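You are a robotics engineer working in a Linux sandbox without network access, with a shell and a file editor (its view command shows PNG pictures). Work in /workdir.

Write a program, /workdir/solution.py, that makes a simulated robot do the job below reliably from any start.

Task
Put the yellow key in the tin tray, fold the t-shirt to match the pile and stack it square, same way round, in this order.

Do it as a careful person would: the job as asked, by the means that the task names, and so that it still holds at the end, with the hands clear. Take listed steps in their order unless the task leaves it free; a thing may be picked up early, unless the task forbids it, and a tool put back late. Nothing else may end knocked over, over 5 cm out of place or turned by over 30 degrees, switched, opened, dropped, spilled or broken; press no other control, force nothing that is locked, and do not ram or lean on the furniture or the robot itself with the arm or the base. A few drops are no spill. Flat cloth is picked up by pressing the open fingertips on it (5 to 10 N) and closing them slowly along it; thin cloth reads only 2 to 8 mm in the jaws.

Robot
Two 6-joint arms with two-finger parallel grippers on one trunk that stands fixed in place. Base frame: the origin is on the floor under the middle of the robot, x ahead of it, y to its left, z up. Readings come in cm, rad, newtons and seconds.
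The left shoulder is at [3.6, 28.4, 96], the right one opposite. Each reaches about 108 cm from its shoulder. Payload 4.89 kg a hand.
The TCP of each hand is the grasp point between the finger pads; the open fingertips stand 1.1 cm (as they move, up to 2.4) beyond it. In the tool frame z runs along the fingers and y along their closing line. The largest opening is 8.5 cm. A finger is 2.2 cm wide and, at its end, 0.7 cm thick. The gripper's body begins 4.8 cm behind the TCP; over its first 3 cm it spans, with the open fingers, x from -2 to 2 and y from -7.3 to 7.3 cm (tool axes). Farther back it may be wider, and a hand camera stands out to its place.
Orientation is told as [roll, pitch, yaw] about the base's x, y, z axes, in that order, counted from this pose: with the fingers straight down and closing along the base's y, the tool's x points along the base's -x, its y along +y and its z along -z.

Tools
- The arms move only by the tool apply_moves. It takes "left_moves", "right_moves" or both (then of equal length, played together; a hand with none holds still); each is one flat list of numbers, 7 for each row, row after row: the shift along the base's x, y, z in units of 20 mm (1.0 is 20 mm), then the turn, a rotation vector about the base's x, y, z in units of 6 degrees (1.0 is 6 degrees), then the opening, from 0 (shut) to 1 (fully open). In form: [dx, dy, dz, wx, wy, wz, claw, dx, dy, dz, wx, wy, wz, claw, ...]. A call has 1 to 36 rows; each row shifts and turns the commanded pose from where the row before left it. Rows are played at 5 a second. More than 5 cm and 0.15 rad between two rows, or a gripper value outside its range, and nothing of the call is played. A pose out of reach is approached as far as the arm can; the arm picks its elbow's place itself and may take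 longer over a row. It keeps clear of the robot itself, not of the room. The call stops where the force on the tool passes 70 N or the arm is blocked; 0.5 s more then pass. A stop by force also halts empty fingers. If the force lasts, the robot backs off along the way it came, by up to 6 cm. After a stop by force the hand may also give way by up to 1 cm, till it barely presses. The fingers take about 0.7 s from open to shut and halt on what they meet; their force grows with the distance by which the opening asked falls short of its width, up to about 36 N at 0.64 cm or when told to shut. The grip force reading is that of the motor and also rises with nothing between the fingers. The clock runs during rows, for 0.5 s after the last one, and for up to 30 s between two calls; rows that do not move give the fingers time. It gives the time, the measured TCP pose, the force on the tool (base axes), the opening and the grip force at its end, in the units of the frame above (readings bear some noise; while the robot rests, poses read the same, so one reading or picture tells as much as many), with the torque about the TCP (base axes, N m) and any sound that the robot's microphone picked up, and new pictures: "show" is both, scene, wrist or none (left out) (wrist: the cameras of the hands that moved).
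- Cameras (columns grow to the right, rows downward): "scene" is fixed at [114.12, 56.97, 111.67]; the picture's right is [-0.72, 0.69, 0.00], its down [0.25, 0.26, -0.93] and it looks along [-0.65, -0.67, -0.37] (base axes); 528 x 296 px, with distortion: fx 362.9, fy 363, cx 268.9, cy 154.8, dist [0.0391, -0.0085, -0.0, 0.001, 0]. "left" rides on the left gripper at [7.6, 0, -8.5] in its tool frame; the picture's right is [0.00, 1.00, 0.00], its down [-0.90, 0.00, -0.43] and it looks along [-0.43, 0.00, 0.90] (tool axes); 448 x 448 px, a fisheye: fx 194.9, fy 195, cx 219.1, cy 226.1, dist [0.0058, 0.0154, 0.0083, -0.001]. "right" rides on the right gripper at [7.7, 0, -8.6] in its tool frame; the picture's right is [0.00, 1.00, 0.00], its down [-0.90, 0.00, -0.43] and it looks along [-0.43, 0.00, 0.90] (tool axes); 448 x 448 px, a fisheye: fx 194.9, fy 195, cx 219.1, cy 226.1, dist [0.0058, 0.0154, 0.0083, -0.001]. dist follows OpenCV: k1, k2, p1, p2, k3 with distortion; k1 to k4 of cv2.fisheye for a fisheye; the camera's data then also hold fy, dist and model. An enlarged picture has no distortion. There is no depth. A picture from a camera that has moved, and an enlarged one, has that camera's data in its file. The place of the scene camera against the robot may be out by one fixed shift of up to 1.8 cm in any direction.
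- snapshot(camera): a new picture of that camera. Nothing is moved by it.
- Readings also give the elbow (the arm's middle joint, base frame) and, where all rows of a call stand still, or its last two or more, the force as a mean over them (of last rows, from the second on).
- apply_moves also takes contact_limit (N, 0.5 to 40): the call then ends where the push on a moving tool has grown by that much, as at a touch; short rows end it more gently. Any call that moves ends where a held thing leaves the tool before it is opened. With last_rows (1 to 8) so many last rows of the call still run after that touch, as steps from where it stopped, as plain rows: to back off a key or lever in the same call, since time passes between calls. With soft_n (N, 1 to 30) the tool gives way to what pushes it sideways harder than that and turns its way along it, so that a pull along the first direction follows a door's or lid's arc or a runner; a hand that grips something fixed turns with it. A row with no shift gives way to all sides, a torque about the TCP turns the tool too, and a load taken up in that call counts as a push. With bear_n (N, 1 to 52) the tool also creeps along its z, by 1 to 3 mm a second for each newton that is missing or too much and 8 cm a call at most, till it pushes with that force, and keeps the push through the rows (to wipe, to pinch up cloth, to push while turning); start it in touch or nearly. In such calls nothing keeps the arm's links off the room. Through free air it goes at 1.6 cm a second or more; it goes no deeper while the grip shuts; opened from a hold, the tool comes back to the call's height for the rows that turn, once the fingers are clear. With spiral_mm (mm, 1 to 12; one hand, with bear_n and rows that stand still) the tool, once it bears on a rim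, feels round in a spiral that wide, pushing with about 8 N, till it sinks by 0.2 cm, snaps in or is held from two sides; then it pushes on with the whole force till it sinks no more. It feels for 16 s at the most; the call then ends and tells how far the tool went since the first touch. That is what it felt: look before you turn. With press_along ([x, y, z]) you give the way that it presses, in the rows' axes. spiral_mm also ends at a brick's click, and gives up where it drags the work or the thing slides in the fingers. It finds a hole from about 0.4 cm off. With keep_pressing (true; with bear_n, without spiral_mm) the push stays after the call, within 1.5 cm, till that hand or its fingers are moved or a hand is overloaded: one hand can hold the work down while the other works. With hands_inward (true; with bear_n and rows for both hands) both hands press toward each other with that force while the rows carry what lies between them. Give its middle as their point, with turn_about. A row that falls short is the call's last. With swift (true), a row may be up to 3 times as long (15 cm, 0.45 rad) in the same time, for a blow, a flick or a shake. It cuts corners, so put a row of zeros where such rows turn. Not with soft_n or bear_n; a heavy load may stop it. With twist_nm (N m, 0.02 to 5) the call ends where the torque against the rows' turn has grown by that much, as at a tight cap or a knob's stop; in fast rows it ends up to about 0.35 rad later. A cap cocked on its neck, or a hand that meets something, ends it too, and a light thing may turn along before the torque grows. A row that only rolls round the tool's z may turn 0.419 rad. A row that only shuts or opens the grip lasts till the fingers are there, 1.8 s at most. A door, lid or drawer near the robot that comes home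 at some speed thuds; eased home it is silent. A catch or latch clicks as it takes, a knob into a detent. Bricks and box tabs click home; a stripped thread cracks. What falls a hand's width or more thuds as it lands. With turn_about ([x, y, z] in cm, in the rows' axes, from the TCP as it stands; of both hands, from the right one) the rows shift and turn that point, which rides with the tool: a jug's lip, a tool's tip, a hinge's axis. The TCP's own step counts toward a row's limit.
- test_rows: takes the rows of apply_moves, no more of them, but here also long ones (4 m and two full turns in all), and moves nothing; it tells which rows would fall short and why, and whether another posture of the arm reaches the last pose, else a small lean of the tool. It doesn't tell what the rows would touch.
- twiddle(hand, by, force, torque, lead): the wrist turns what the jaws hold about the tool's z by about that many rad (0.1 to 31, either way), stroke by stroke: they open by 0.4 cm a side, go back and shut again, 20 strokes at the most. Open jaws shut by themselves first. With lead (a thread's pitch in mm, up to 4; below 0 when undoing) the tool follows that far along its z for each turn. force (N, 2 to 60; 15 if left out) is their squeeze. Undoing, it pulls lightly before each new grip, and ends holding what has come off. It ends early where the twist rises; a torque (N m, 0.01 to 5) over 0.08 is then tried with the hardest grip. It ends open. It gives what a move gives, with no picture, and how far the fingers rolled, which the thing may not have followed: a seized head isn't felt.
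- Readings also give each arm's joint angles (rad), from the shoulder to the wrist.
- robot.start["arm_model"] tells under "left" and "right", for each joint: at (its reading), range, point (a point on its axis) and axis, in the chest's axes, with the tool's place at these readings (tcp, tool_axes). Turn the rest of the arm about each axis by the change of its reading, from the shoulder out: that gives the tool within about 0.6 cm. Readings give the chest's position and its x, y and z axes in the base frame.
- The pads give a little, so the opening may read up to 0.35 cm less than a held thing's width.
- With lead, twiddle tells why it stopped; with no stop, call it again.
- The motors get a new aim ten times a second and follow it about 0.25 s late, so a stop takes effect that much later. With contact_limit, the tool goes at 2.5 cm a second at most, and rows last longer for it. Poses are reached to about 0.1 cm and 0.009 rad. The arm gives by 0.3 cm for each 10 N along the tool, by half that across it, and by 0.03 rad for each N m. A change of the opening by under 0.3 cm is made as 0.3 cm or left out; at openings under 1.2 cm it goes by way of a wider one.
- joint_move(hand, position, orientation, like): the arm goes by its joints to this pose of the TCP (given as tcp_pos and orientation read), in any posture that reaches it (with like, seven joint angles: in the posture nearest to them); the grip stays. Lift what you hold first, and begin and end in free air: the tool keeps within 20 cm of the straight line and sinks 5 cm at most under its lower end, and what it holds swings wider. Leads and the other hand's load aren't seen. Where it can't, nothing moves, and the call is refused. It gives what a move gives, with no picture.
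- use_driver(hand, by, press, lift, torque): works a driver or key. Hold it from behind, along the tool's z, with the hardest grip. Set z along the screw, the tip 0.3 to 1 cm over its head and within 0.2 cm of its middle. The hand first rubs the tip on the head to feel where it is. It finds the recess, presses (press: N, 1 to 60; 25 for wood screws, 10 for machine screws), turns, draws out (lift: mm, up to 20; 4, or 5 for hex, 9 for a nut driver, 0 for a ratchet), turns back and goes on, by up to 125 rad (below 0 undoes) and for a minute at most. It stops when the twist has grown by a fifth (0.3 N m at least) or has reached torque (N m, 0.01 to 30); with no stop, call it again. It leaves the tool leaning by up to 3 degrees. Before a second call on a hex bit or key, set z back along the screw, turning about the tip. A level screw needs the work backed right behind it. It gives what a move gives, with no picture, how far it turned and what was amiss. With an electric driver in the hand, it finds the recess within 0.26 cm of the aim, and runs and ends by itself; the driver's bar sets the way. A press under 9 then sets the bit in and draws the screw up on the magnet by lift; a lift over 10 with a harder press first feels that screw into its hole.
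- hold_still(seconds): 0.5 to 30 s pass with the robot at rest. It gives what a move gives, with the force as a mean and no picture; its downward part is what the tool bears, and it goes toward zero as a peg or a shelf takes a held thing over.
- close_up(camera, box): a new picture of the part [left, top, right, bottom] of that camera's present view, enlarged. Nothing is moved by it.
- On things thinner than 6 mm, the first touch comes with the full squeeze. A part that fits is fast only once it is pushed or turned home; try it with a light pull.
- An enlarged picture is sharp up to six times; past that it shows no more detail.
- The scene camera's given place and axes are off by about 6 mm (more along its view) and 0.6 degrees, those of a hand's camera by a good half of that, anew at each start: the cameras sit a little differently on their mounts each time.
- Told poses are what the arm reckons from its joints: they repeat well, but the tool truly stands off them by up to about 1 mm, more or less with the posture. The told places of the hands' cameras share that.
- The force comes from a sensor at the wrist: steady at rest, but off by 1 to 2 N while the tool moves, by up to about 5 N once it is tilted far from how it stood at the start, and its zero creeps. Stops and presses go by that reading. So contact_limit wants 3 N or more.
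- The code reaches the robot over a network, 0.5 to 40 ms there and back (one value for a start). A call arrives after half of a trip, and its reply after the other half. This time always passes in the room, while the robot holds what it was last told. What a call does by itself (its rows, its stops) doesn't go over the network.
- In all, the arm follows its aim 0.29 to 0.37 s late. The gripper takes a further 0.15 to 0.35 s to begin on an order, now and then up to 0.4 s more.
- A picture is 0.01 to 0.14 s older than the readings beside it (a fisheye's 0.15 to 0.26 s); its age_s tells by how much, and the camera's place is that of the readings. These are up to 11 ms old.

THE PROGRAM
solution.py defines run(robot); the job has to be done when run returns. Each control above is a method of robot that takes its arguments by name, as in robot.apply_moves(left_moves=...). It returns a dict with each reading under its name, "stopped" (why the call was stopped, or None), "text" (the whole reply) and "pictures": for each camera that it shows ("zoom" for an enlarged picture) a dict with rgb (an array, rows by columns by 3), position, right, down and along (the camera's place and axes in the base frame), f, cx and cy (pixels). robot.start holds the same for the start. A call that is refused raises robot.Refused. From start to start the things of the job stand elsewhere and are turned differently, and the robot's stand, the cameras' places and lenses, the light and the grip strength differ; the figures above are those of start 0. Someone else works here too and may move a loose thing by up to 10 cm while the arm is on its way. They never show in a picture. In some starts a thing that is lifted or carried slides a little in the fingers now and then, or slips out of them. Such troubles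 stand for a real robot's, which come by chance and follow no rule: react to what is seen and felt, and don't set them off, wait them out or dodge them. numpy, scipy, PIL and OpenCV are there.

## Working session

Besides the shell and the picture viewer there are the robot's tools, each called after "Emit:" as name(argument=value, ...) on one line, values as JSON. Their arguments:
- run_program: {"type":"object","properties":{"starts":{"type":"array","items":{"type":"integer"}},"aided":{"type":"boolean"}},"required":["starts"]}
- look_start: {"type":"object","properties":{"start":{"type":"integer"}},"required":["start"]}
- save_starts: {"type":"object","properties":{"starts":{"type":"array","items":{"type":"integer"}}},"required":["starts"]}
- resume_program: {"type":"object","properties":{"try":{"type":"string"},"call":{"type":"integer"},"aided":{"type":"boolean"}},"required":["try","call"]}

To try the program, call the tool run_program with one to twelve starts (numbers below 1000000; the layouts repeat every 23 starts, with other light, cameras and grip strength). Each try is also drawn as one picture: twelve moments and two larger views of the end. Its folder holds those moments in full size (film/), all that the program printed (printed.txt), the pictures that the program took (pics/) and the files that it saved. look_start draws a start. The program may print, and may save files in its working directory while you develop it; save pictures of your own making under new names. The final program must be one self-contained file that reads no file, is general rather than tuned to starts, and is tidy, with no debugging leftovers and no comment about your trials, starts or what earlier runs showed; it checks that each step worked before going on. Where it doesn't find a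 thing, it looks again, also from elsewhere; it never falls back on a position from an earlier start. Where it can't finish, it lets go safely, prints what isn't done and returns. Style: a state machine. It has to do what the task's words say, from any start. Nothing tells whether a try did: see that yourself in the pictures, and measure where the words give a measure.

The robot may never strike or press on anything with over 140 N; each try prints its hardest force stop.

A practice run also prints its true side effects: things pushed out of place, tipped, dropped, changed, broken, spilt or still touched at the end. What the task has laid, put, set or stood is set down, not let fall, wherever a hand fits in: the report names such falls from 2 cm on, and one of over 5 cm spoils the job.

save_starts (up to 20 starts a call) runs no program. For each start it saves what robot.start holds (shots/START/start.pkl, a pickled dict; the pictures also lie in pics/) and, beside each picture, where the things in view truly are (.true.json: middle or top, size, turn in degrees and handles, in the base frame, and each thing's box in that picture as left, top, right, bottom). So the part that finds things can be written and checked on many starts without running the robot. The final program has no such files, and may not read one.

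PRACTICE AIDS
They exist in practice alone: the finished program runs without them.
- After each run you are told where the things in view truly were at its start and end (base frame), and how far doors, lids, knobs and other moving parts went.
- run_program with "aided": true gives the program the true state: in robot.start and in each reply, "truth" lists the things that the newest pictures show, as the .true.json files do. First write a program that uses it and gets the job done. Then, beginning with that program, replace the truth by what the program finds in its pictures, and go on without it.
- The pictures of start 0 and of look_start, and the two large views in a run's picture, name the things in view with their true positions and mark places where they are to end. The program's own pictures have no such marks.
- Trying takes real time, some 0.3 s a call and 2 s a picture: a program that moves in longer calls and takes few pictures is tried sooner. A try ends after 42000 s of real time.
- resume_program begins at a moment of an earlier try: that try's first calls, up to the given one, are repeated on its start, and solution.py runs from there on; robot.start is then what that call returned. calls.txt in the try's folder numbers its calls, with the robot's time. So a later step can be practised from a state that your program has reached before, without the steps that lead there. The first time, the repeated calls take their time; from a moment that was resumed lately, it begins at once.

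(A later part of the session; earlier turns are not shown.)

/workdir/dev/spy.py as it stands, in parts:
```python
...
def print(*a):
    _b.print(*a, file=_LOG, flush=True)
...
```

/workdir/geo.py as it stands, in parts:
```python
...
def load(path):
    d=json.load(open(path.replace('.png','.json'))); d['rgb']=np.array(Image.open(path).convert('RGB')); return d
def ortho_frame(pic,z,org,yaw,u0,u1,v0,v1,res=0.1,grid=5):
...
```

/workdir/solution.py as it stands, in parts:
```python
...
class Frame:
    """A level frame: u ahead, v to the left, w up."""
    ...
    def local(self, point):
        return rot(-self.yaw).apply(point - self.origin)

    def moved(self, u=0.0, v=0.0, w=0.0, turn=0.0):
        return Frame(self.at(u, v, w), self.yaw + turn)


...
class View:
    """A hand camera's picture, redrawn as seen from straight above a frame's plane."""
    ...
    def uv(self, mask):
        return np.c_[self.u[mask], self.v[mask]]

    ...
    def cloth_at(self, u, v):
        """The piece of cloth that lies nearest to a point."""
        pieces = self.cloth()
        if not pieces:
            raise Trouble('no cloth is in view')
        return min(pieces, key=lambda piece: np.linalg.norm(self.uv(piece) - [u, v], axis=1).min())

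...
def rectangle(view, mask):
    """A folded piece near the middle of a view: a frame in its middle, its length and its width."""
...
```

```bash
cd /workdir; cat src/b_see.py; ls dev; cat dev/final.py
```

```text
# ---------------------------------------------------------------- seeing

# Left half of a t-shirt's outline, from the middle of the hem to the middle of the neck.
HALF_OUTLINE = np.array([(0, 0), (0, 18.2), (29.5, 18.2), (28, 22), (38.4, 27.6), (45.3, 15.3),
                         (50, 5.8), (48.7, 3.2), (48.3, 0)])
NECK = HALF_OUTLINE[-1, 0]
LENGTH = HALF_OUTLINE[:, 0].max()


def outline_points():
    """Points about 1 cm apart all round the outline."""
    points = [a + (b - a) * t for a, b in zip(HALF_OUTLINE, HALF_OUTLINE[1:])
              for t in np.linspace(0, 1, int(np.linalg.norm(b - a)) + 1, endpoint=False)]
    return np.vstack([points, np.multiply(points, [1, -1])])


OUTLINE = outline_points()
COLLAR = OUTLINE[(np.abs(OUTLINE[:, 1]) < 9.5) & (OUTLINE[:, 0] > 40)]


def disc(radius):
    return cv2.getStructuringElement(cv2.MORPH_ELLIPSE, (2 * radius + 1, 2 * radius + 1))


def morph(mask, operation, radius):
    return cv2.morphologyEx(mask.astype(np.uint8), operation, disc(max(1, round(radius)))) > 0


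class View:
    """A hand camera's picture, redrawn as seen from straight above a frame's plane."""

    def __init__(self, picture, frame, us, vs, cell=0.2):
        self.frame, self.cell = frame, cell
        self.u, self.v = np.meshgrid(np.arange(*us, cell), np.arange(*vs, cell), indexing='ij')
        ray = frame.at(self.u, self.v) - picture['position']
        x, y, z = (ray @ picture[axis] for axis in ('right', 'down', 'along'))
        off_axis = np.hypot(x, y) + 1e-9
        angle = np.arctan2(off_axis, z)
        bent = angle * np.polyval([*picture['dist'][::-1], 1], angle ** 2) / off_axis
        column = (picture['f'] * x * bent + picture['cx']).astype(np.float32)
        row = (picture['fy'] * y * bent + picture['cy']).astype(np.float32)
        rgb = cv2.GaussianBlur(picture['rgb'].astype(np.float32), (0, 0), 0.6)
        rgb = cv2.remap(rgb, column, row, cv2.INTER_LINEAR) / self.white(picture['rgb'])
        r, g, b = np.moveaxis(rgb + 0.01, -1, 0)
        self.grey = (r + g + b) / 3
        self.dark = r < 0.27
        self.red = (r - g > 0.25 * r) & (r - g > 1.6 * (g - b)) & ~self.dark
        golden = (g - b > 1.1 * (r - g)) & (r > 0.95 * g) & ~self.dark
        self.yellow = np.clip(((g - b) / g - 0.04) / 0.2, 0, 1) * golden
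        self.pale = (np.ptp(rgb, axis=-1) < 0.2 * self.grey) & (self.grey > 0.4)

    @staticmethod
    def white(rgb):
        """The colour that the white table top has in this picture."""
        pixels = rgb[::3, ::3].reshape(-1, 3).astype(float)
        low = pixels.min(1)
        return np.median(pixels[low > 0.8 * np.percentile(low, 97)], axis=0)

    def uv(self, mask):
        return np.c_[self.u[mask], self.v[mask]]

    def index(self, uv):
        return ((uv - [self.u[0, 0], self.v[0, 0]]) / self.cell).T

    def blobs(self, mask, smallest, largest=np.inf):
        """Connected parts of a mask with an area between those bounds, the largest first."""
        count, labels, stats, _ = cv2.connectedComponentsWithStats(mask.astype(np.uint8))
        areas = stats[:, cv2.CC_STAT_AREA] * self.cell ** 2
        return [labels == k for k in np.argsort(-areas) if k and smallest <= areas[k] <= largest]

    def cloth(self, smallest=150, bridge=0.6):
        """Pieces of red cloth, their prints filled in, cut apart where they join more narrowly than bridge."""
        solid = morph(ndimage.binary_fill_holes(self.red), cv2.MORPH_OPEN, bridge / 2 / self.cell)
        return self.blobs(solid, smallest)

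    def cloth_at(self, u, v):
        """The piece of cloth that lies nearest to a point."""
        pieces = self.cloth()
        if not pieces:
            raise Trouble('no cloth is in view')
        return min(pieces, key=lambda piece: np.linalg.norm(self.uv(piece) - [u, v], axis=1).min())

    def box(self, mask):
        """The tightest rectangle: a frame in its middle along its length, its length and width."""
        (u, v), (a, b), turn = cv2.minAreaRect(self.uv(mask).astype(np.float32))
        turn = (turn + (90 if a < b else 0) + 90) % 180 - 90
        return self.frame.moved(u, v, turn=turn), max(a, b), min(a, b)

    def search(self, score, turns, reach):
        """The frame at which a pattern scores best, and that score.

        score(mean, u, v, turn) rates every place at once: u and v are the pattern's own axes, and
        mean(image, part) is an image's mean over a part of the pattern.
        """
        def mean(image, part):
            return cv2.filter2D(image.astype(np.float32), -1, (part / part.sum()).astype(np.float32),
                                borderType=cv2.BORDER_CONSTANT)

        def best(turn):
            u, v, _ = np.moveaxis(Frame(UP, -turn).along(*grid), -1, 0)
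            scores = score(mean, u, v, turn)
            k = np.unravel_index(scores.argmax(), scores.shape)
            return scores[k], self.u[k], self.v[k], turn

        steps = round(reach / self.cell)
        grid = np.mgrid[-steps:steps + 1, -steps:steps + 1] * self.cell
        rough = max(map(best, turns))[3]
        value, u, v, turn = max(map(best, rough + np.linspace(-0.5, 0.5, 5) * (turns[1] - turns[0])))
        return self.frame.moved(u, v, turn=turn), value

    def sides(self, mask, u):
        """Right and left edge of a mask at each u."""
        rows = np.clip(np.round((np.atleast_1d(u) - self.u[0, 0]) / self.cell).astype(int), 0, len(mask) - 1)
        return self.spans(mask[rows], self.v[0])

    def ends(self, mask, v):
        """Near and far edge of a mask at each v."""
        columns = np.round((np.atleast_1d(v) - self.v[0, 0]) / self.cell).astype(int)
        return self.spans(mask.T[columns], self.u[:, 0])

    def spans(self, lines, places):
        if not lines.any(1).all():
            raise Trouble('the cloth is not where it should be')
        return places[lines.argmax(1)] - self.cell / 2, places[::-1][lines[:, ::-1].argmax(1)] + self.cell / 2


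def table_view(picture, height):
    """A view of all that the arms can reach."""
    return View(picture, Frame(np.array([0, 0, height])), (36, 128), (-58, 84), 0.3)


def table_height(pictures):
    """The level at which both hand cameras see the flat cloth in the same place."""
    def agreement(height):
        a, b = (View(pictures[h], Frame(np.array([0, 0, height])), (45, 115), (-10, 70), 0.7) for h in HANDS)
        return (a.red & b.red).sum() / (1 + ((a.red | b.red) & ~a.dark & ~b.dark).sum())
    rough = max(np.arange(60.0, 90.0, 2.0), key=agreement)
    return max(rough + np.arange(-1.5, 1.6, 0.3), key=agreement)


def table_top(view):
    """Mask of the table top, with all that lies on it."""
    parts = view.blobs(morph(view.pale, cv2.MORPH_OPEN, 0.5 / view.cell), 250)
    if not parts:
        raise Trouble('the table is not in view')
    hull = cv2.convexHull(np.argwhere(parts[0])[:, ::-1].astype(np.int32))
    return cv2.fillConvexPoly(np.zeros(view.red.shape, np.uint8), hull, 1) > 0


def table_edge(picture, height):
    """How far ahead the table begins."""
    view = table_view(picture, height)
    bright = view.pale & (view.grey > 0.55) | view.red & (view.grey > 0.35)
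    solid = morph(morph(bright, cv2.MORPH_CLOSE, 2), cv2.MORPH_OPEN, 4)
    near = np.abs(view.v[0] - picture['position'][1]) < 25
    return view.u[np.argmax(solid[:, near].mean(1) > 0.7), 0]


def fit_outline(views, model, guess):
    """Lay points of the shirt's outline on the edges of the cloth: the frame, and by how much each point misses."""
    frame = views[0].frame
    rim = np.zeros(views[0].red.shape, bool)
    for view in views:
        cloth = ndimage.binary_fill_holes(view.red)
        rim |= morph(cloth, cv2.MORPH_GRADIENT, 1) & ~morph(view.dark, cv2.MORPH_DILATE, 0.5 / view.cell)
    distance = ndimage.distance_transform_edt(~rim) * views[0].cell
    distance = ndimage.gaussian_filter(distance, 1.0)
    middle = model.mean(0)

    def placed(q):
        return frame.moved(q[0], q[1], turn=q[2]).moved(*-middle)

    def misses(q):
        uv = frame.local(placed(q).at(*model.T))[:, :2]
        return ndimage.map_coordinates(distance, views[0].index(uv), order=1, mode='nearest')

    q = np.array([*frame.local(guess.at(*middle))[:2], guess.yaw - frame.yaw])
    for slack in (2.0, 0.4):
        q = q + least_squares(lambda step: misses(q + step - 1), np.ones(3), loss='cauchy', f_scale=slack,
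                              diff_step=0.03, max_nfev=25).x - 1
    return placed(q), misses(q)


def find_shirt(picture, height):
    """The flat shirt's frame, in the middle of its hem, or None."""
    view = table_view(picture, height + 0.2)
    view.red &= table_top(view)
    for piece in view.cloth(900, 9)[:1]:
        middle = view.frame.at(*view.uv(piece).mean(0))
        fits = [fit_outline([view], OUTLINE, Frame(middle, yaw).moved(-25.5)) for yaw in (-25, 0, 25)]
        frame, misses = min(fits, key=lambda fit: np.median(fit[1]))
        if np.median(misses) < 1.2:
            return frame
    return None


def outline_height(picture, shirt):
    """The level at which the flat shirt's outline has its right size."""
    return min(shirt.origin[2] + np.arange(-2.4, 2.5, 0.4),
               key=lambda height: np.minimum(fit_outline([table_view(picture, height)], OUTLINE, shirt)[1], 1.5).mean())


def rectangle(view, mask):
    """A folded piece near the middle of a view: a frame in its middle, its length and its width."""
    uv = view.uv(mask)
    us = np.linspace(*np.percentile(uv[:, 0], [17, 80]), 15)
    right, left = view.sides(mask, us)
    slope, offset = np.polyfit(us, (right + left) / 2, 1)
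    frame = view.frame.moved(0, offset, turn=np.degrees(np.arctan(slope)))
    u = frame.local(view.frame.at(*uv.T))[:, 0]
    near, far = np.percentile(u, [0.3, 99.7])
    return frame.moved((near + far) / 2), far - near, np.percentile(left - right, 80)


def find_pile(picture, height):
    """A rough frame in the middle of the pile's top, or None."""
    view = table_view(picture, height)
    view.red &= table_top(view)
    for piece in view.cloth(300, 9):
        frame, length, width = view.box(piece)
        if length < 34 and piece.sum() * view.cell ** 2 > 0.75 * length * width:
            return Frame(frame.origin, (frame.yaw + 45) % 90 - 45)
    return None


def find_key(view, turns=range(0, 360, 12)):
    """A frame in the middle of the key, with u from its head to its blade, or None."""
    ground = ndimage.median_filter(view.grey[::3, ::3], round(1.2 / view.cell) | 1)
    ground = cv2.resize(ground, view.grey.shape[::-1])
    marked = np.maximum(view.yellow, np.clip(np.abs(view.grey / ground - 1) / 0.15, 0, 0.7))

    def score(mean, u, v, turn):
        butt = (np.abs(u + 3.5) < 0.4) & (np.abs(v) < 0.7)
        collar = (np.abs(u - 0.1) < 0.4) & (np.abs(v) < 0.8)
        blade = (np.abs(u - 2.1) < 1.6) & (np.abs(v) < 0.4)
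        around = (np.abs(u) < 5.2) & (np.abs(v) < 2.2) & ((np.abs(u) > 4.3) | (np.abs(v) > np.where(u > 1, 0.9, 1.4)))
        head = np.sqrt(np.maximum(0, mean(view.yellow, butt) * mean(view.yellow, collar)))
        return head * (0.4 + 0.6 * mean(marked, blade)) - mean(view.yellow, around)

    frame, value = view.search(score, turns, 5.8)
    return frame if value > 0.4 else None


def find_tray(view):
    """A frame in the middle of the tray's rim, along its length, or None."""
    shade = ndimage.gaussian_filter(np.log(view.grey + 0.1), 0.1 / view.cell)
    du, dv = np.array(np.gradient(shade)) / view.cell
    bare = ~morph(view.red, cv2.MORPH_DILATE, 0.5 / view.cell)

    def score(mean, u, v, turn):
        c, s = np.cos(np.radians(turn)), np.sin(np.radians(turn))
        lengthwise = np.abs(du * c + dv * s) - np.abs(dv * c - du * s)
        ends, sides = (np.clip(k * lengthwise / 0.6, 0, 1) * bare for k in (1, -1))
        walls = [mean(ends, (np.abs(u - k * 5.2) < 0.45) & (np.abs(v) < 3.6)) for k in (-1, 1)]
        walls += [mean(sides, (np.abs(v - k * 3.95) < 0.45) & (np.abs(u) < 4.8)) for k in (-1, 1)]
        return np.prod(np.maximum(walls, 0), axis=0) ** 0.25

    frame, value = view.search(score, np.arange(-90, 90, 8), 7.2)
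    return frame if value > 0.3 else None

brief.py
corner.py
e1.py
e2.py
e3.py
e4.py
e5.py
e6.py
env.py
exp.py
final.py
fitcol.py
grip.py
halves.py
held.py
inset.py
keyflip.py
last.py
lib.py
lib2.py
measure.py
mock.py
mock2.py
packets.py
pileerr.py
plan1.py
reach.py
res.py
same.py
seq.py
setvar.py
side.py
sides.py
skew.py
sl.py
slant.py
spy.py
stage.py
stray.py
strip.py
sum.sh
t93.py
t_height.py
t_key.py
t_see.py
t_see2.py
t_share.py
table.py
variants.py
x1.py
x2.py
x3.py
x4.py
x5.py
x6.py
"""Final stacks of a run of the finished program, with the true outline of the pile."""
import sys, glob, re, os, numpy as np, cv2
sys.path.insert(0,'/workdir')
from geo import *
from scipy import ndimage
P={}
for f in glob.glob('runs/0[23]*/log.txt'):
    T=[eval(x) for x in re.findall(r'TRUTH (.*)',open(f).read())]; T=[x for x in T if x['name'].startswith('folded')]
    if T: p=max(T,key=lambda x:x['centre'][2]); P[int(f.split('start')[1].split('/')[0])%23]=(p['centre'],p['yaw']+90)
run=sys.argv[1]; ims=[]
for d in sorted(glob.glob(f'runs/{run}_start*'),key=lambda d:int(d.split('start')[1])):
    n=int(d.split('start')[1]); c,yaw=P[n%23]; pic=load(sorted(glob.glob(d+'/pics/*_right.png'))[-1])
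    im=ortho_frame(pic,79.2,c,yaw,-18,18,-18,18,0.1,0).astype(float)
    red=ndimage.binary_opening((im[...,0]-im[...,1]>0.25*im[...,0]+3),iterations=2)
    lab,_=ndimage.label(ndimage.binary_fill_holes(red)); red=lab==lab[180,180]; r,k=np.nonzero(red)
    print(n,'u %.1f %.1f v %.1f %.1f'%(18-.1*r.max(),18-.1*r.min(),18-.1*k.max(),18-.1*k.min()),'size %.1f x %.1f'%(.1*np.ptp(r),.1*np.ptp(k)),open(d+'/printed.txt').read().strip().replace('\n',' | ')[:300] if os.path.exists(d+'/printed.txt') else '')
    im=np.ascontiguousarray(ortho_frame(pic,79.2,c,yaw,-18,18,-18,18,0.115))
    Q=lambda u,v:(int((18-v)/0.115),int((18-u)/0.115))
    cv2.rectangle(im,Q(12.2,10.75),Q(-12.2,-10.75),(0,200,0),1)
    cv2.putText(im,str(n),(25,30),0,0.6,(0,0,0),2); ims.append(im)
while len(ims)%4: ims.append(ims[0]*0)
Image.fromarray(np.vstack([np.hstack(ims[i:i+4]) for i in range(0,len(ims),4)])).save('view/a.png')
print(sorted(P))
```

View /workdir/view/a.png

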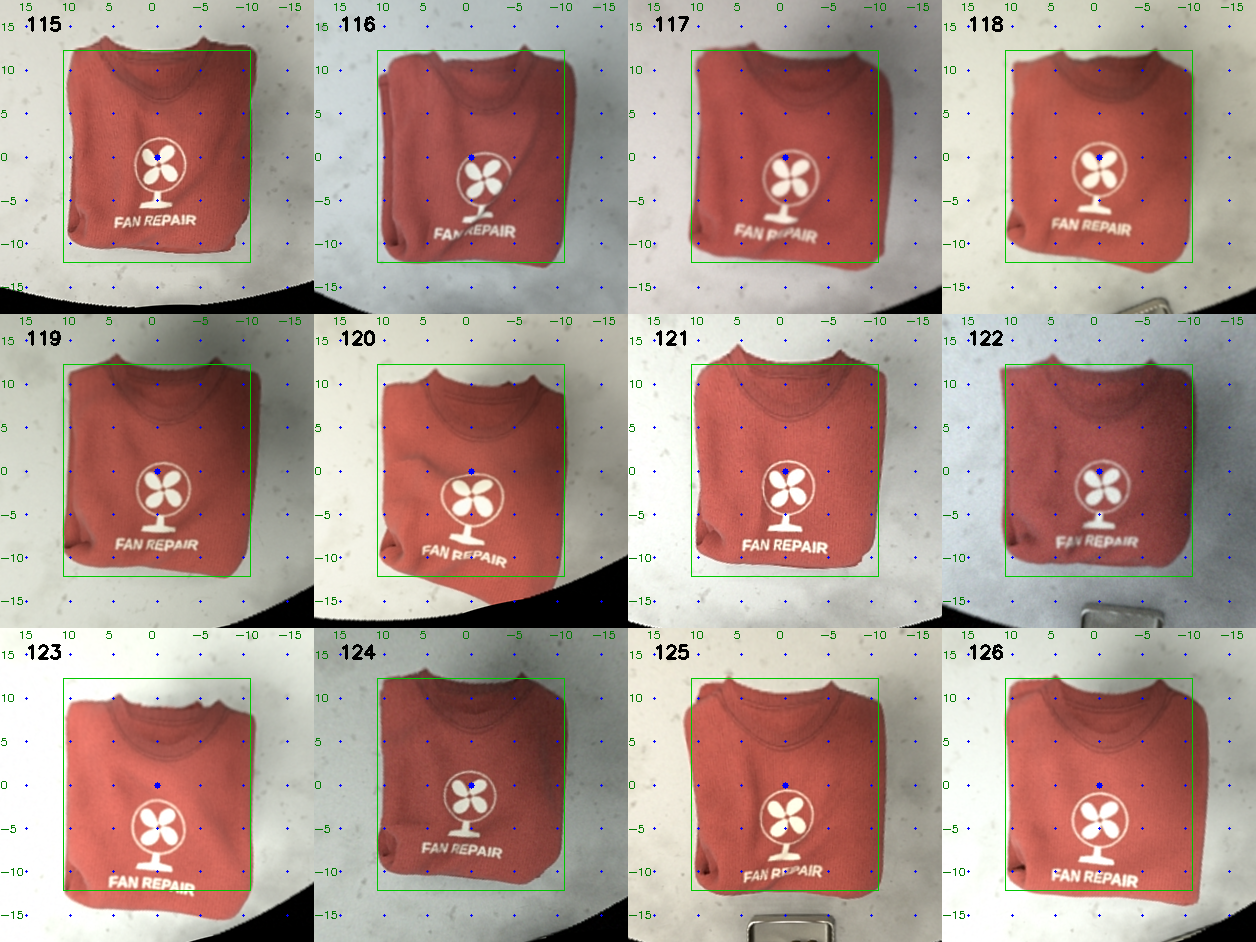

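```bash
cd /workdir; cat geo.py | head -80; ls runs | grep -E "start(5|28|51|74|8|31|54|77|120|123)$"; ls runs/038_start123/pics; cat dev/corner.py; cat dev/brief.py
```

```text
import numpy as np, cv2
def project(pic, P):
    P=np.asarray(P,float); d=P-np.asarray(pic['position'])
    x=d@np.asarray(pic['right']); y=d@np.asarray(pic['down']); z=d@np.asarray(pic['along'])
    m=pic.get('model'); k=pic.get('dist'); fy=pic.get('fy',pic['f'])
    if m=='fisheye':
        r=np.hypot(x,y)+1e-9; th=np.arctan2(r,z); t2=th*th
        td=th*(1+t2*(k[0]+t2*(k[1]+t2*(k[2]+t2*k[3]))))
        u=x/r*td; v=y/r*td
    else:
        z=np.where(z>1e-3,z,1e-3)
        u=x/z; v=y/z
        if k is not None and m=='radial':
            r2=np.minimum(u*u+v*v,3); g=1+r2*(k[0]+r2*(k[1]+r2*k[4]))
            u,v=u*g+2*k[2]*u*v+k[3]*(r2+2*u*u), v*g+k[2]*(r2+2*v*v)+2*k[3]*u*v
    return np.stack([pic['f']*u+pic['cx'], fy*v+pic['cy']],-1)
def ortho(pic,z,x0=35,x1=130,y0=-60,y1=80,res=0.2):
    xs=np.arange(x1,x0,-res); ys=np.arange(y1,y0,-res)
    X,Y=np.meshgrid(xs,ys,indexing='ij')
    uv=project(pic,np.stack([X,Y,np.full_like(X,z)],-1)).astype(np.float32)
    return cv2.remap(pic['rgb'],uv[...,0],uv[...,1],cv2.INTER_CUBIC)
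import json
from PIL import Image
def load(path):
    d=json.load(open(path.replace('.png','.json'))); d['rgb']=np.array(Image.open(path).convert('RGB')); return d
def ortho_frame(pic,z,org,yaw,u0,u1,v0,v1,res=0.1,grid=5):
    us=np.arange(u1,u0,-res); vs=np.arange(v1,v0,-res)
    U,V=np.meshgrid(us,vs,indexing='ij'); c,s=np.cos(np.radians(yaw)),np.sin(np.radians(yaw))
    uv=project(pic,np.stack([org[0]+U*c-V*s,org[1]+U*s+V*c,np.full_like(U,z)],-1)).astype(np.float32)
    im=cv2.remap(pic['rgb'],uv[...,0],uv[...,1],cv2.INTER_CUBIC)
    if grid:
        for u in np.arange(np.ceil(u0/grid)*grid,u1,grid):
            for v in np.arange(np.ceil(v0/grid)*grid,v1,grid):
                cv2.circle(im,(int(round((v1-v)/res)),int(round((u1-u)/res))),1 if (u or v) else 3,(0,0,255),-1)
            cv2.putText(im,str(int(u)),(0,int((u1-u)/res)+4),0,0.35,(0,120,0),1)
        for v in np.arange(np.ceil(v0/grid)*grid,v1,grid):
            cv2.putText(im,str(int(v)),(int((v1-v)/res)-8,10),0,0.35,(0,120,0),1)
    return im
005_start5
007_start5
007_start8
010_start5
011_start5
013_start8
015_start8
023_start5
025_start5
027_start5
027_start8
030_start28
031_start31
032_start31
032_start51
033_start54
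038_start120
038_start123
000_left.json
000_left.png
000_right.json
000_right.png
000_scene.json
000_scene.png
002_left.json
002_left.png
002_right.json
002_right.png
003_right.json
003_right.png
010_right.json
010_right.png
015_right.json
015_right.png
018_left.json
018_left.png
028_left.json
028_left.png
037_left.json
037_left.png
046_left.json
046_left.png
046_right.json
046_right.png
054_left.json
054_left.png
054_right.json
054_right.png
075_right.json
075_right.png
import sys, glob, re, numpy as np, cv2, os
sys.path.insert(0,'/workdir')
from geo import *
cols=[]
for name in sys.argv[1:]:
    d='runs/'+name; t=open(d+'/log.txt').read()
    T=[eval(x) for x in re.findall(r'TRUTH (.*)',t)]
    pile=max((x for x in T if x['name'].startswith('folded')),key=lambda x:x['centre'][2]); yaw=pile['yaw']+90
    m=re.findall(r'packet Frame\(origin=array\(\[(.*?)\]\), yaw=np.float64\((.*?)\)\)',t)[-1]
    po=np.array(m[0].split(','),float); py=float(m[1])
    f=sorted(glob.glob(d+'/pics/*_left.png'))[-1]
    a=np.ascontiguousarray(ortho_frame(load(f),75.3,po,py,-15,15,-15,15,0.08))
    f=sorted(glob.glob(d+'/pics/*_right.png'))[-3]
    b=np.ascontiguousarray(ortho_frame(load(f),79.3,pile['centre'],yaw,-15,15,-13,17,0.08))
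    def enh(x):
        g=x.astype(np.float32); bl=cv2.GaussianBlur(g,(0,0),12); return np.clip(g+1.3*(g-bl),0,255).astype(np.uint8)
    a,b=enh(a),enh(b)
    cv2.putText(a,name,(25,30),0,0.6,(0,0,0),2)
    cols.append(np.vstack([a,b]))
h=len(cols)//2
Image.fromarray(np.vstack([np.hstack(cols[:h]),np.hstack(cols[h:])])).save('view/b.png')
import sys; sys.path.insert(0,'/workdir/dev')
from stage import *
for d in dirs(sys.argv[1]):
    t=open(d+'/log.txt').read()
    r=[re.findall(r'f=\[[^,]*,[^,]*, ([^\]]*)\] gap=([\d.]+)',l) for k,s,l in index(d) if s=='stack'][-4:]
    g='L %s>%s R %s>%s'%(r[0][0][1],r[1][0][1],r[0][1][1],r[1][1][1]) if len(r)>3 and len(r[0])>1 else ''
    print(d[d.index('start')+5:],g,' '.join(re.findall(r'\nheld.*?( R .*)',t)+re.findall(r'\n(offset.*|\w+: .*|Not done.*|Traceback)',t))[:400].replace(', ',','),'SHORT' if 'SHORT' in t else '')
```

View /workdir/runs/038_start120/film.png

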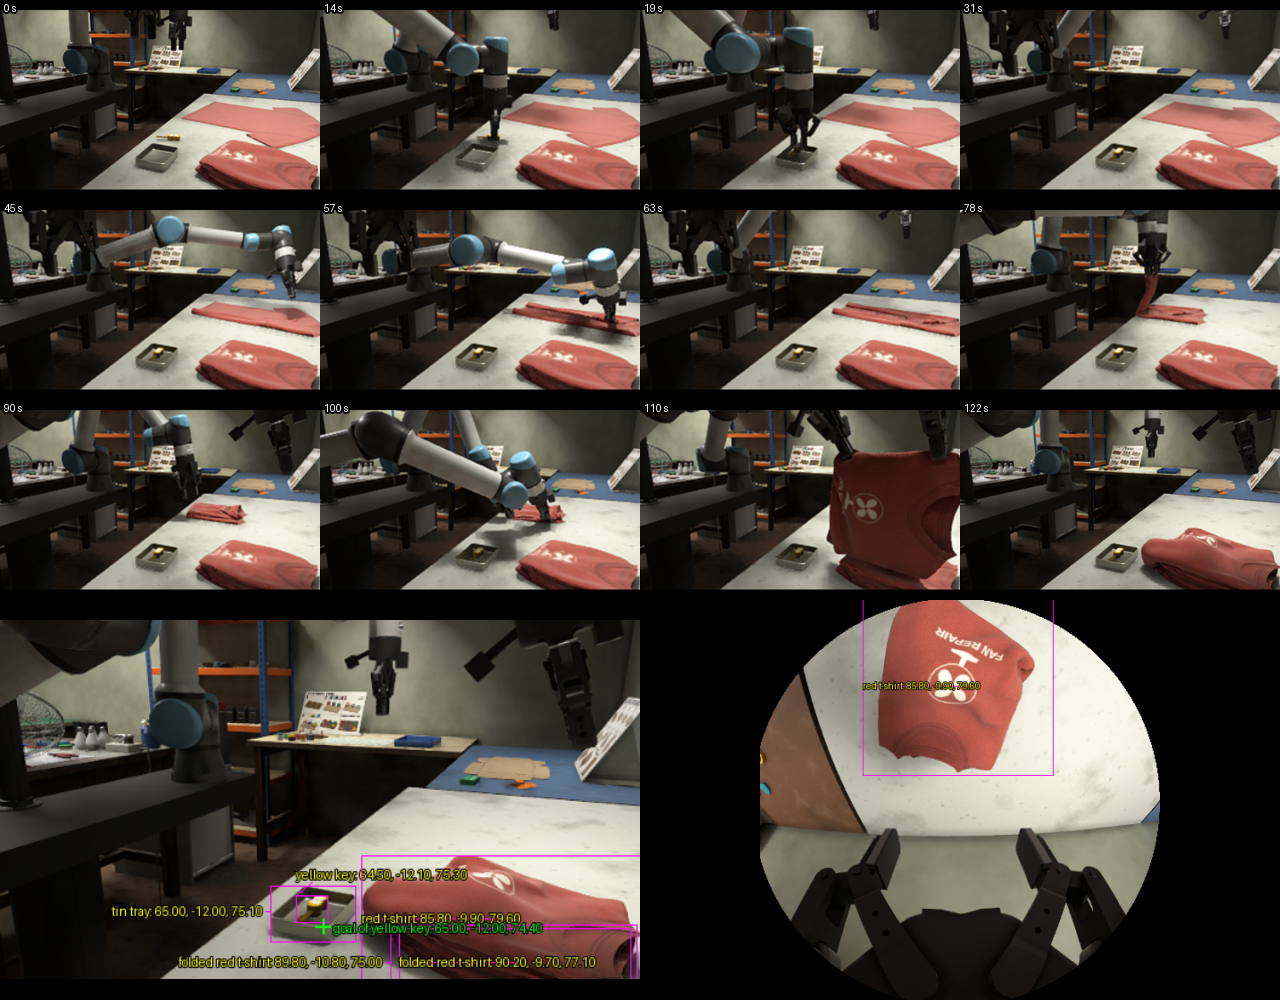

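```bash
cd /workdir; cat > dev/pk.py <<'EOF'
"""Packet before the lift and the final stack, for any runs (no log needed)."""
import sys, glob, re, os, numpy as np, cv2
sys.path.insert(0,'/workdir')
from geo import *
from scipy import ndimage
import solution as S
P={}
for f in glob.glob('runs/0[23]*/log.txt'):
    T=[eval(x) for x in re.findall(r'TRUTH (.*)',open(f).read())]; T=[x for x in T if x['name'].startswith('folded')]
    if T: p=max(T,key=lambda x:x['centre'][2]); P[int(f.split('start')[1].split('/')[0])%23]=(p['centre'],p['yaw']+90)
def L(f):
    p=load(f)
    for k in ('position','right','down','along'): p[k]=np.array(p[k])
    return p
def enh(x):
    g=x.astype(np.float32); bl=cv2.GaussianBlur(g,(0,0),12); return np.clip(g+1.3*(g-bl),0,255).astype(np.uint8)
cols=[]
for name in sys.argv[1:]:
    d='runs/'+name; n=int(name.split('start')[1]); c,yaw=P[n%23]
    pic=L(sorted(glob.glob(d+'/pics/*_left.png'))[-1])
    fr=S.Frame(np.array([pic['position'][0]+2,pic['position'][1],75.2]))
    for _ in range(3):
        v=S.View(pic,fr,(-24,24),(-24,24)); fr,l,w=S.rectangle(v,v.cloth_at(0,0))
    print(name,'packet',fr.origin.round(1),round(fr.yaw,1),round(l,1),round(w,1),'pile',np.round(c,1),round(yaw,1))
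    a=np.ascontiguousarray(enh(ortho_frame(pic,75.2,fr.origin,fr.yaw,-16,16,-16,16,0.1)))
    b=np.ascontiguousarray(enh(ortho_frame(L(sorted(glob.glob(d+'/pics/*_right.png'))[-1]),79.2,c,yaw,-18,14,-16,16,0.1)))
    Q=lambda u,v:(int((16-v)/0.1),int((14-u)/0.1))
    cv2.rectangle(b,Q(12.2,10.75),Q(-12.2,-10.75),(0,200,0),1)
    cv2.putText(a,name,(25,30),0,0.6,(0,0,0),2)
    cols.append(np.vstack([a,b]))
while len(cols)%4: cols.append(cols[0]*0)
Image.fromarray(np.vstack([np.hstack(cols[i:i+4]) for i in range(0,len(cols),4)])).save('view/b.png')
EOF
python3 dev/pk.py 038_start120 032_start51 030_start28 027_start5 038_start123 033_start54 032_start31 027_start8; for r in 032_start51 030_start28 033_start54 032_start31; do grep -E "^(held|packet|laid|offset|far|strip)" runs/$r/log.txt | cut -c1-220; done
```

```text
038_start120 packet [71.5 36.6 75.2] 0.7 24.0 20.6 pile [90.2 -9.7 77.1] -13.0
032_start51 packet [70.5 38.7 75.2] 3.4 24.8 21.0 pile [90.2 -9.7 77.1] -13.0
030_start28 packet [70.3 37.3 75.2] 0.5 23.9 20.4 pile [90.2 -9.7 77.1] -13.0
027_start5 packet [ 97.  -22.6  75.2] -24.5 47.2 38.5 pile [90.2 -9.7 77.1] -13.0
038_start123 packet [70.6 34.5 75.2] 0.9 24.4 21.0 pile [89.7 -9.4 77.1] -16.0
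033_start54 packet [69.6 34.7 75.2] 0.3 24.8 21.4 pile [89.7 -9.4 77.1] -16.0
032_start31 packet [70.2 33.4 75.2] -0.1 23.9 20.6 pile [89.7 -9.4 77.1] -16.0
027_start8 packet [ 92.5 -18.7  75.2] -21.6 36.9 28.0 pile [89.7 -9.4 77.1] -16.0
strip [62.1 43.7 74.2] -10.5 1.1 7.8 [[64.9, 51.1, 74.2], [61.9, 35.9, 74.2]]
far 25.4 middle [0.6 0.8] neck 24.7 share 1.0
packet Frame(origin=array([70.4787671 , 38.72152342, 74.1547947 ]), yaw=np.float64(3.6102334828156826)) [25.1 21.2] pile Frame(origin=array([89.38444961, -9.83770753, 77.4547947 ]), yaw=np.float64(-13.92310958215543))
held [[-9.1, -9.1, 0.5], [6.1, -8.3, 0.9]] R 9.6 start -12.0 height 24.4 end 8.4
laid [np.float64(9.1), np.float64(8.0)] [0.48, 0.44]
offset 0.7 outline [[-11.6, 10.8], [-9.6, 10.4]]
far 23.6 middle [ 0.2 -0.1] neck 22.9 share 1.0
packet Frame(origin=array([70.34715177, 37.24613008, 74.17671058]), yaw=np.float64(-0.05793369347358372)) [24.  20.6] pile Frame(origin=array([90.08997012, -9.69514664, 77.47671058]), yaw=np.float64(-13.819053353745895))
held [[-8.6, -9.0, 0.6], [7.1, -7.9, 0.8]] R 9.8 start -11.0 height 24.4 end 8.4
offset 1.7 outline [[-11.2, 11.2], [-9.0, 11.2]]
strip [63.5 36.3 74.2] -3.5 7.9 [[65.3, 44.0, 74.2], [64.2, 28.4, 74.2]]
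far 24.9 middle [-0.  -0.1] neck 24.3 share 1.0
packet Frame(origin=array([69.60685092, 34.66875855, 74.15221059]), yaw=np.float64(0.3489718914918965)) [24.8 21.4] pile Frame(origin=array([88.93305962, -9.48650326, 77.45221059]), yaw=np.float64(-15.84549828643049))
held [[-8.9, -8.9, 0.5], [7.0, -8.3, 0.8]] R 9.6 start -12.0 height 24.4 end 8.4
laid [np.float64(8.5), np.float64(6.8)] [0.68, 0.68]
offset 0.9 outline [[-10.8, 12.2], [-10.2, 10.6]]
strip [64.4 35.8 74.2] -4.9 0.4 7.8 [[66.5, 43.5, 74.2], [64.9, 28.0, 74.2]]
far 23.9 middle [0.5 0.4] neck 23.2 share 1.0
packet Frame(origin=array([70.24702434, 33.33088641, 74.17928417]), yaw=np.float64(-0.37579633249854777)) [24.1 20.6] pile Frame(origin=array([89.81766036, -9.40953604, 77.47928417]), yaw=np.float64(-16.102524247959323))
held [[-8.5, -9.0, 0.5], [7.4, -7.8, 0.9]] R 9.6 start -12.0 height 24.4 end 8.4
laid [np.float64(9.0), np.float64(7.5)] [0.59, 0.48]
offset 2.2 outline [[-11.2, 12.4], [-9.2, 12.4]]
```

View /workdir/view/b.png

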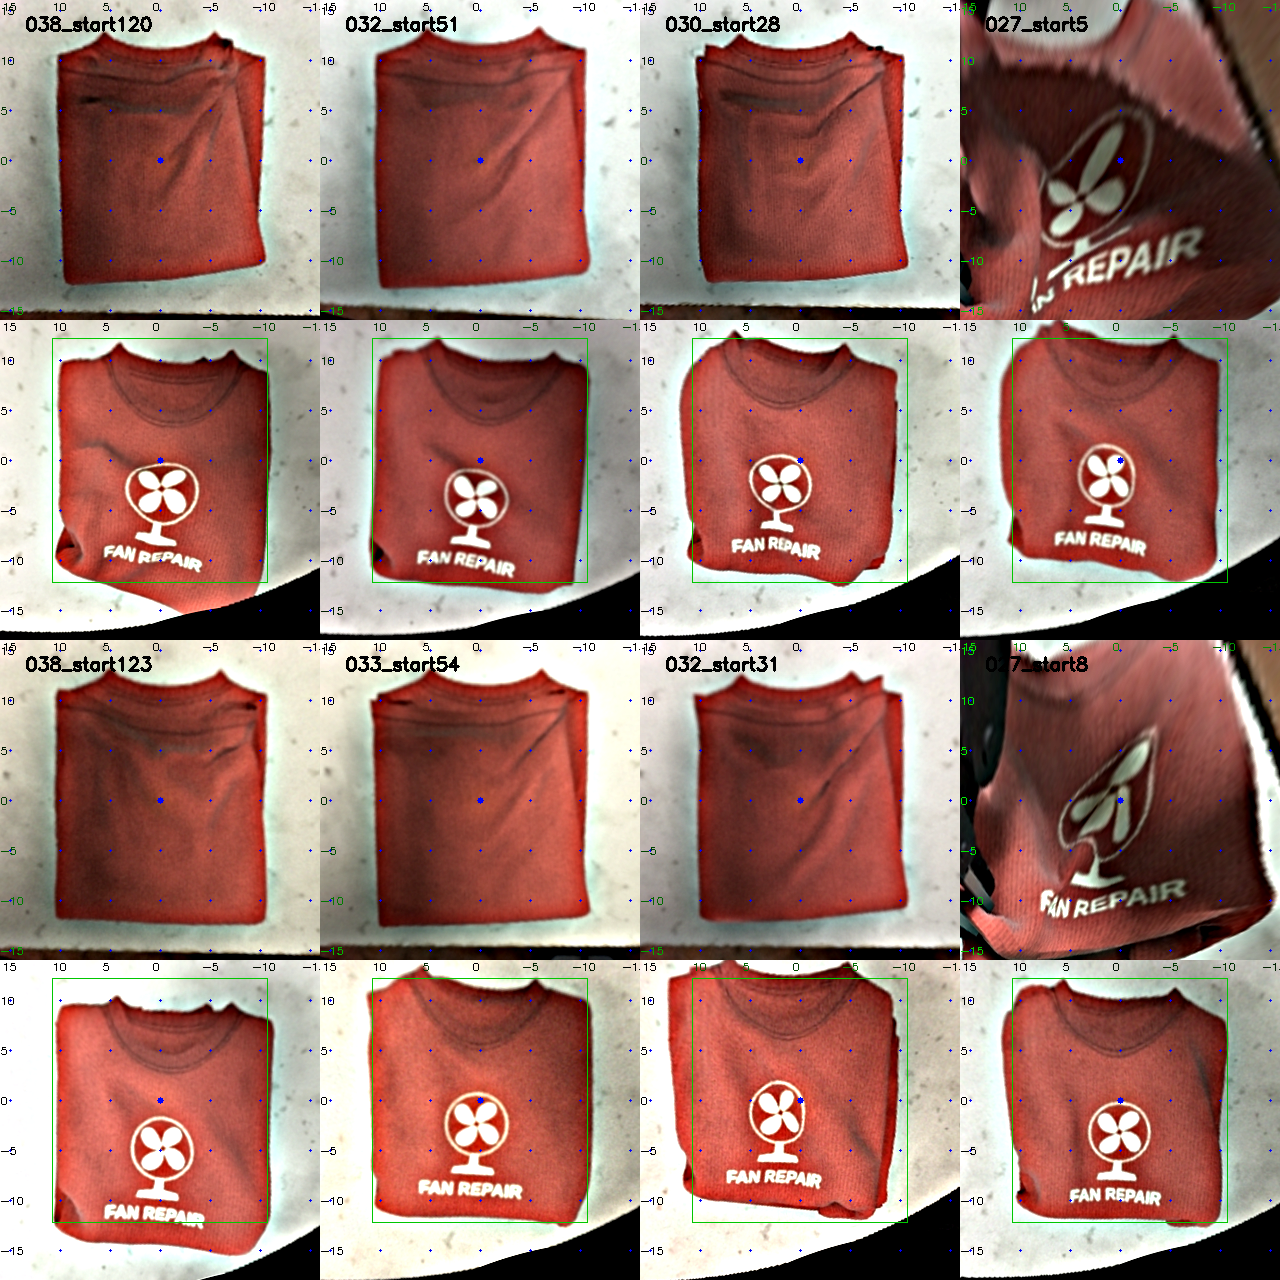

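```bash
cd /workdir; cat dev/pileerr.py; cat > dev/pe2.py <<'EOF'
"""Pile estimate from the program's picture against the truth; the stack against that estimate."""
import sys, glob, re, os, numpy as np, cv2
sys.path.insert(0,'/workdir')
from geo import *
import solution as S
P={}
for f in glob.glob('runs/0[23]*/log.txt'):
    T=[eval(x) for x in re.findall(r'TRUTH (.*)',open(f).read())]; T=[x for x in T if x['name'].startswith('folded')]
    if T: p=max(T,key=lambda x:x['centre'][2]); P[int(f.split('start')[1].split('/')[0])%23]=(p['centre'],p['yaw']+90)
def L(f):
    p=load(f)
    for k in ('position','right','down','along'): p[k]=np.array(p[k])
    return p
for d in sorted(glob.glob(f'runs/{sys.argv[1]}_start*'),key=lambda d:int(d.split('start')[1])):
    n=int(d.split('start')[1]); c,yaw=P[n%23]; true=S.Frame(np.array([c[0],c[1],77.45]),yaw)
    pic=L(sorted(glob.glob(d+'/pics/*_left.png'))[-1].replace('left','right'))
    fr=true
    for _ in range(2):
        v=S.View(pic,fr,(-22,22),(-22,22)); fr,l,w=S.rectangle(v,v.cloth_at(0,0))
    e=true.local(fr.origin)
    v=S.View(L(sorted(glob.glob(d+'/pics/*_right.png'))[-1]),fr.moved(w=1.8),(-22,22),(-22,22))
    o=np.percentile(v.uv(v.cloth_at(0,0)),[0.3,99.7],axis=0).T
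    # the survey pictures
    s=sorted(glob.glob(d+'/pics/*_left.png'))[1]; es=[]
    for h in ('left','right'):
        try:
            f2=true
            for _ in range(2):
                v=S.View(L(s.replace('left',h)),f2,(-22,22),(-18,18)); f2,l2,w2=S.rectangle(v,v.cloth_at(0,0))
            es.append(true.local(f2.origin)[:2].round(1))
        except Exception as x: es.append(None)
    print(n,'pile error',e[:2].round(2),'yaw %.1f size %.1f %.1f'%(fr.yaw-yaw,l,w),'stack',o.round(1).tolist(),'survey',*es)
EOF
python3 dev/pe2.py 038
```

```text
import sys, glob, re, numpy as np
for run in sys.argv[1:]:
  for d in sorted(glob.glob(f'runs/{run}_start*'),key=lambda d:int(d.split('start')[1])):
    n=int(d.split('start')[1]); t=open(d+'/log.txt').read()
    if 'STATE stack' not in t: continue
    T=[eval(x) for x in re.findall(r'TRUTH (.*)',t)]
    pile=max((x for x in T if x['name'].startswith('folded')),key=lambda x:x['centre'][2]); sh=[x for x in T if x['name']=='red t-shirt'][0]
    yaw=pile['yaw']+90; c,s=np.cos(np.radians(yaw)),np.sin(np.radians(yaw))
    loc=lambda p:(np.array(p)[...,:2]-pile['centre'][:2])@np.array([[c,-s],[s,c]])
    m=re.findall(r'pile Frame\(origin=array\(\[(.*?)\]\), yaw=np.float64\((.*?)\)\)',t)[-1]
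    o=np.array(m[0].split(','),float)
    print(run,n,'L',n%23,pile['centre'][:2],round(yaw),'pile err',loc(o).round(1),round(float(m[1])-yaw,1),'shirt c',loc(sh['centre']).round(1),'neck',loc(sh['neck']).round(1),re.findall(r'start (\S+)',t)[-1], 'size',sh.get('size'), 'pile size', pile.get('size'))
115 pile error [-0.1  -0.56] yaw -0.4 size 22.4 20.4 stack [[-10.6, 13.0], [-10.4, 10.6]] survey [-1.3  0.7] [-1.1 -0.4]
116 pile error [-0.82 -0.57] yaw -0.3 size 22.4 20.6 stack [[-11.2, 12.4], [-11.0, 10.6]] survey [-1.  -0.5] [4.9 6.2]
117 pile error [-0.39 -0.39] yaw -0.1 size 23.2 21.0 stack [[-12.2, 12.6], [-11.6, 10.8]] survey [-1.  -0.5] [-0.6 -0.5]
118 pile error [-0.43 -0.36] yaw -0.6 size 22.0 20.2 stack [[-12.2, 12.0], [-10.2, 10.4]] survey [-1.5 -0.5] [-1.  -0.9]
119 pile error [-0.13 -0.35] yaw -0.3 size 22.4 20.6 stack [[-11.6, 12.5], [-11.2, 10.6]] survey [-1.9  0.5] [-0.9 -0.4]
120 pile error [-0.52 -0.12] yaw -0.5 size 22.8 20.6 stack [[-14.2, 11.0], [-10.6, 10.2]] survey [-0.6 -0.3] [-1.1 -0.4]
121 pile error [-0.07 -0.37] yaw -0.3 size 22.5 20.6 stack [[-10.8, 13.4], [-10.8, 10.4]] survey [-0.6  0.3] [-0.7 -0.4]
122 pile error [-0.03  0.01] yaw -0.2 size 22.3 20.4 stack [[-10.8, 12.2], [-10.8, 10.8]] survey [-0.1  0.4] [-0.6  0. ]
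123 pile error [-1.31 -0.45] yaw -0.1 size 22.8 20.6 stack [[-13.6, 10.8], [-10.4, 10.8]] survey [-1.8  0.2] [-1.8 -0.7]
124 pile error [-0.1  -0.16] yaw -0.8 size 22.0 20.2 stack [[-10.6, 12.4], [-10.6, 10.4]] survey [-1.6  0.6] [-1.  -0.6]
125 pile error [-0.99 -0.48] yaw 0.4 size 22.8 20.8 stack [[-11.6, 12.4], [-11.0, 11.4]] survey [-0.7  0.4] [-1.5 -0.6]
126 pile error [-0.6  -0.78] yaw -0.3 size 23.2 21.0 stack [[-12.6, 12.4], [-11.6, 11.2]] survey [-0.9  0. ] [-0.9 -0.9]
```

```bash
cd /workdir; ls runs/038_start123/film runs/033_start54/film runs/033_start54/pics; python3 - <<'EOF'
from PIL import Image
import glob, numpy as np
rows=[]
for r in ('038_start123','038_start120','033_start54'):
    fs=sorted(glob.glob(f'runs/{r}/film/*.png'))[-3:]
    ims=[np.array(Image.open(f).convert('RGB')) for f in fs]
    print(r,fs,ims[0].shape)
    rows.append(np.hstack(ims))
Image.fromarray(np.vstack(rows)).save('view/c.png')
EOF
diff runs/033_start54/solution.py runs/038_start123/solution.py | grep -v "DEV" | grep -n -E "pile|TRAIL|HANG|LEAD|SCOOP" | head -30
```

```text
runs/033_start54/film:
00_0s.png
01_14s.png
02_25s.png
03_33s.png
04_46s.png
05_59s.png
06_71s.png
07_81s.png
08_92s.png
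09_97s.png
10_113s.png
11_125s.png

runs/033_start54/pics:
000_left.json
000_left.png
000_right.json
000_right.png
000_scene.json
000_scene.png
002_left.json
002_left.png
002_right.json
002_right.png
003_right.json
003_right.png
010_right.json
010_right.png
015_right.json
015_right.png
018_left.json
018_left.png
027_left.json
027_left.png
037_left.json
037_left.png
045_left.json
045_left.png
045_right.json
045_right.png
053_left.json
053_left.png
053_right.json
053_right.png
074_right.json
074_right.png
075_right.json
075_right.png
077_right.json
077_right.png
078_right.json
078_right.png

runs/038_start123/film:
00_0s.png
01_14s.png
02_26s.png
03_31s.png
04_44s.png
05_58s.png
06_69s.png
07_80s.png
08_91s.png
09_97s.png
10_112s.png
11_125s.png
038_start123 ['runs/038_start123/film/09_97s.png', 'runs/038_start123/film/10_112s.png', 'runs/038_start123/film/11_125s.png'] (400, 640, 3)
038_start120 ['runs/038_start120/film/09_100s.png', 'runs/038_start120/film/10_110s.png', 'runs/038_start120/film/11_122s.png'] (400, 640, 3)
033_start54 ['runs/033_start54/film/09_97s.png', 'runs/033_start54/film/10_113s.png', 'runs/033_start54/film/11_125s.png'] (400, 640, 3)
56:< SCOOP = 5.0             # opening from which a folded edge is taken; wider after a miss
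57:< SCOOP_STEP = 0.7        # how much higher the finger on the cloth stands than the one beside it
58:< SCOOP_DRAW = 1.5        # how far that finger draws the top layer toward the edge
67:> SCOOP = 5.0                         # opening from which a folded edge is taken; wider after a miss
68:> SCOOP_STEP = 0.7                    # how much higher the finger on the cloth stands than the one beside it
69:> SCOOP_DRAW = 1.5                    # how far that finger draws the top layer toward the edge
74:< HANG = 24.4             # height from which the packet's lower flap trails on the pile
75:< TRAIL = -11.0           # how far past the pile's middle the hands trail it
77:> HANG = 24.4                         # height from which the packet's lower flap trails on the pile
78:> TRAIL = -11.0                       # how far past the pile's middle the hands trail it
94:<         self.key = self.tray = self.shirt = self.strip = self.packet = self.pile = None
101:>         self.key = self.tray = self.pile = None
171:<         """A spot on a sleeve, and an attitude, if possible untwisted, in which the left hand gets there clear of the pile."""
173:>         """A spot on a sleeve, and the plainest attitude in which the left hand gets there clear of the pile."""
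245:>         """Check the packet's size, and find where to take it and where the pile is."""
256:<             vs[hand] -= LEVER * (fingers(goal.attitude) - fingers(plain[hand].attitude)) @ pile.along(0, 1)
257:<         return self.on_edge(pile, {h: max(vs[h], limits[h]) for h in HANDS}, w, swing, *rest)
259:>         past = self.overshoot(plain, pile.along(0, 1))
260:>         return self.on_edge(pile, {h: max(vs[h] - past[h], limits[h]) for h in HANDS}, w, swing, *rest)
321:<                 job.look(right=job.pile.at(-4, v, 26 if v else 30))
325:<                 arms = job.arms; pile = job.pile.moved(w=0.8)
327:<                     job.look(right=job.pile.at(-4, 0, 30))
330:<                     arms.travel(*[{'right': Goal(pile.at(*p), rot(pile.yaw), 8.5)} for p in ps], **kw)
```

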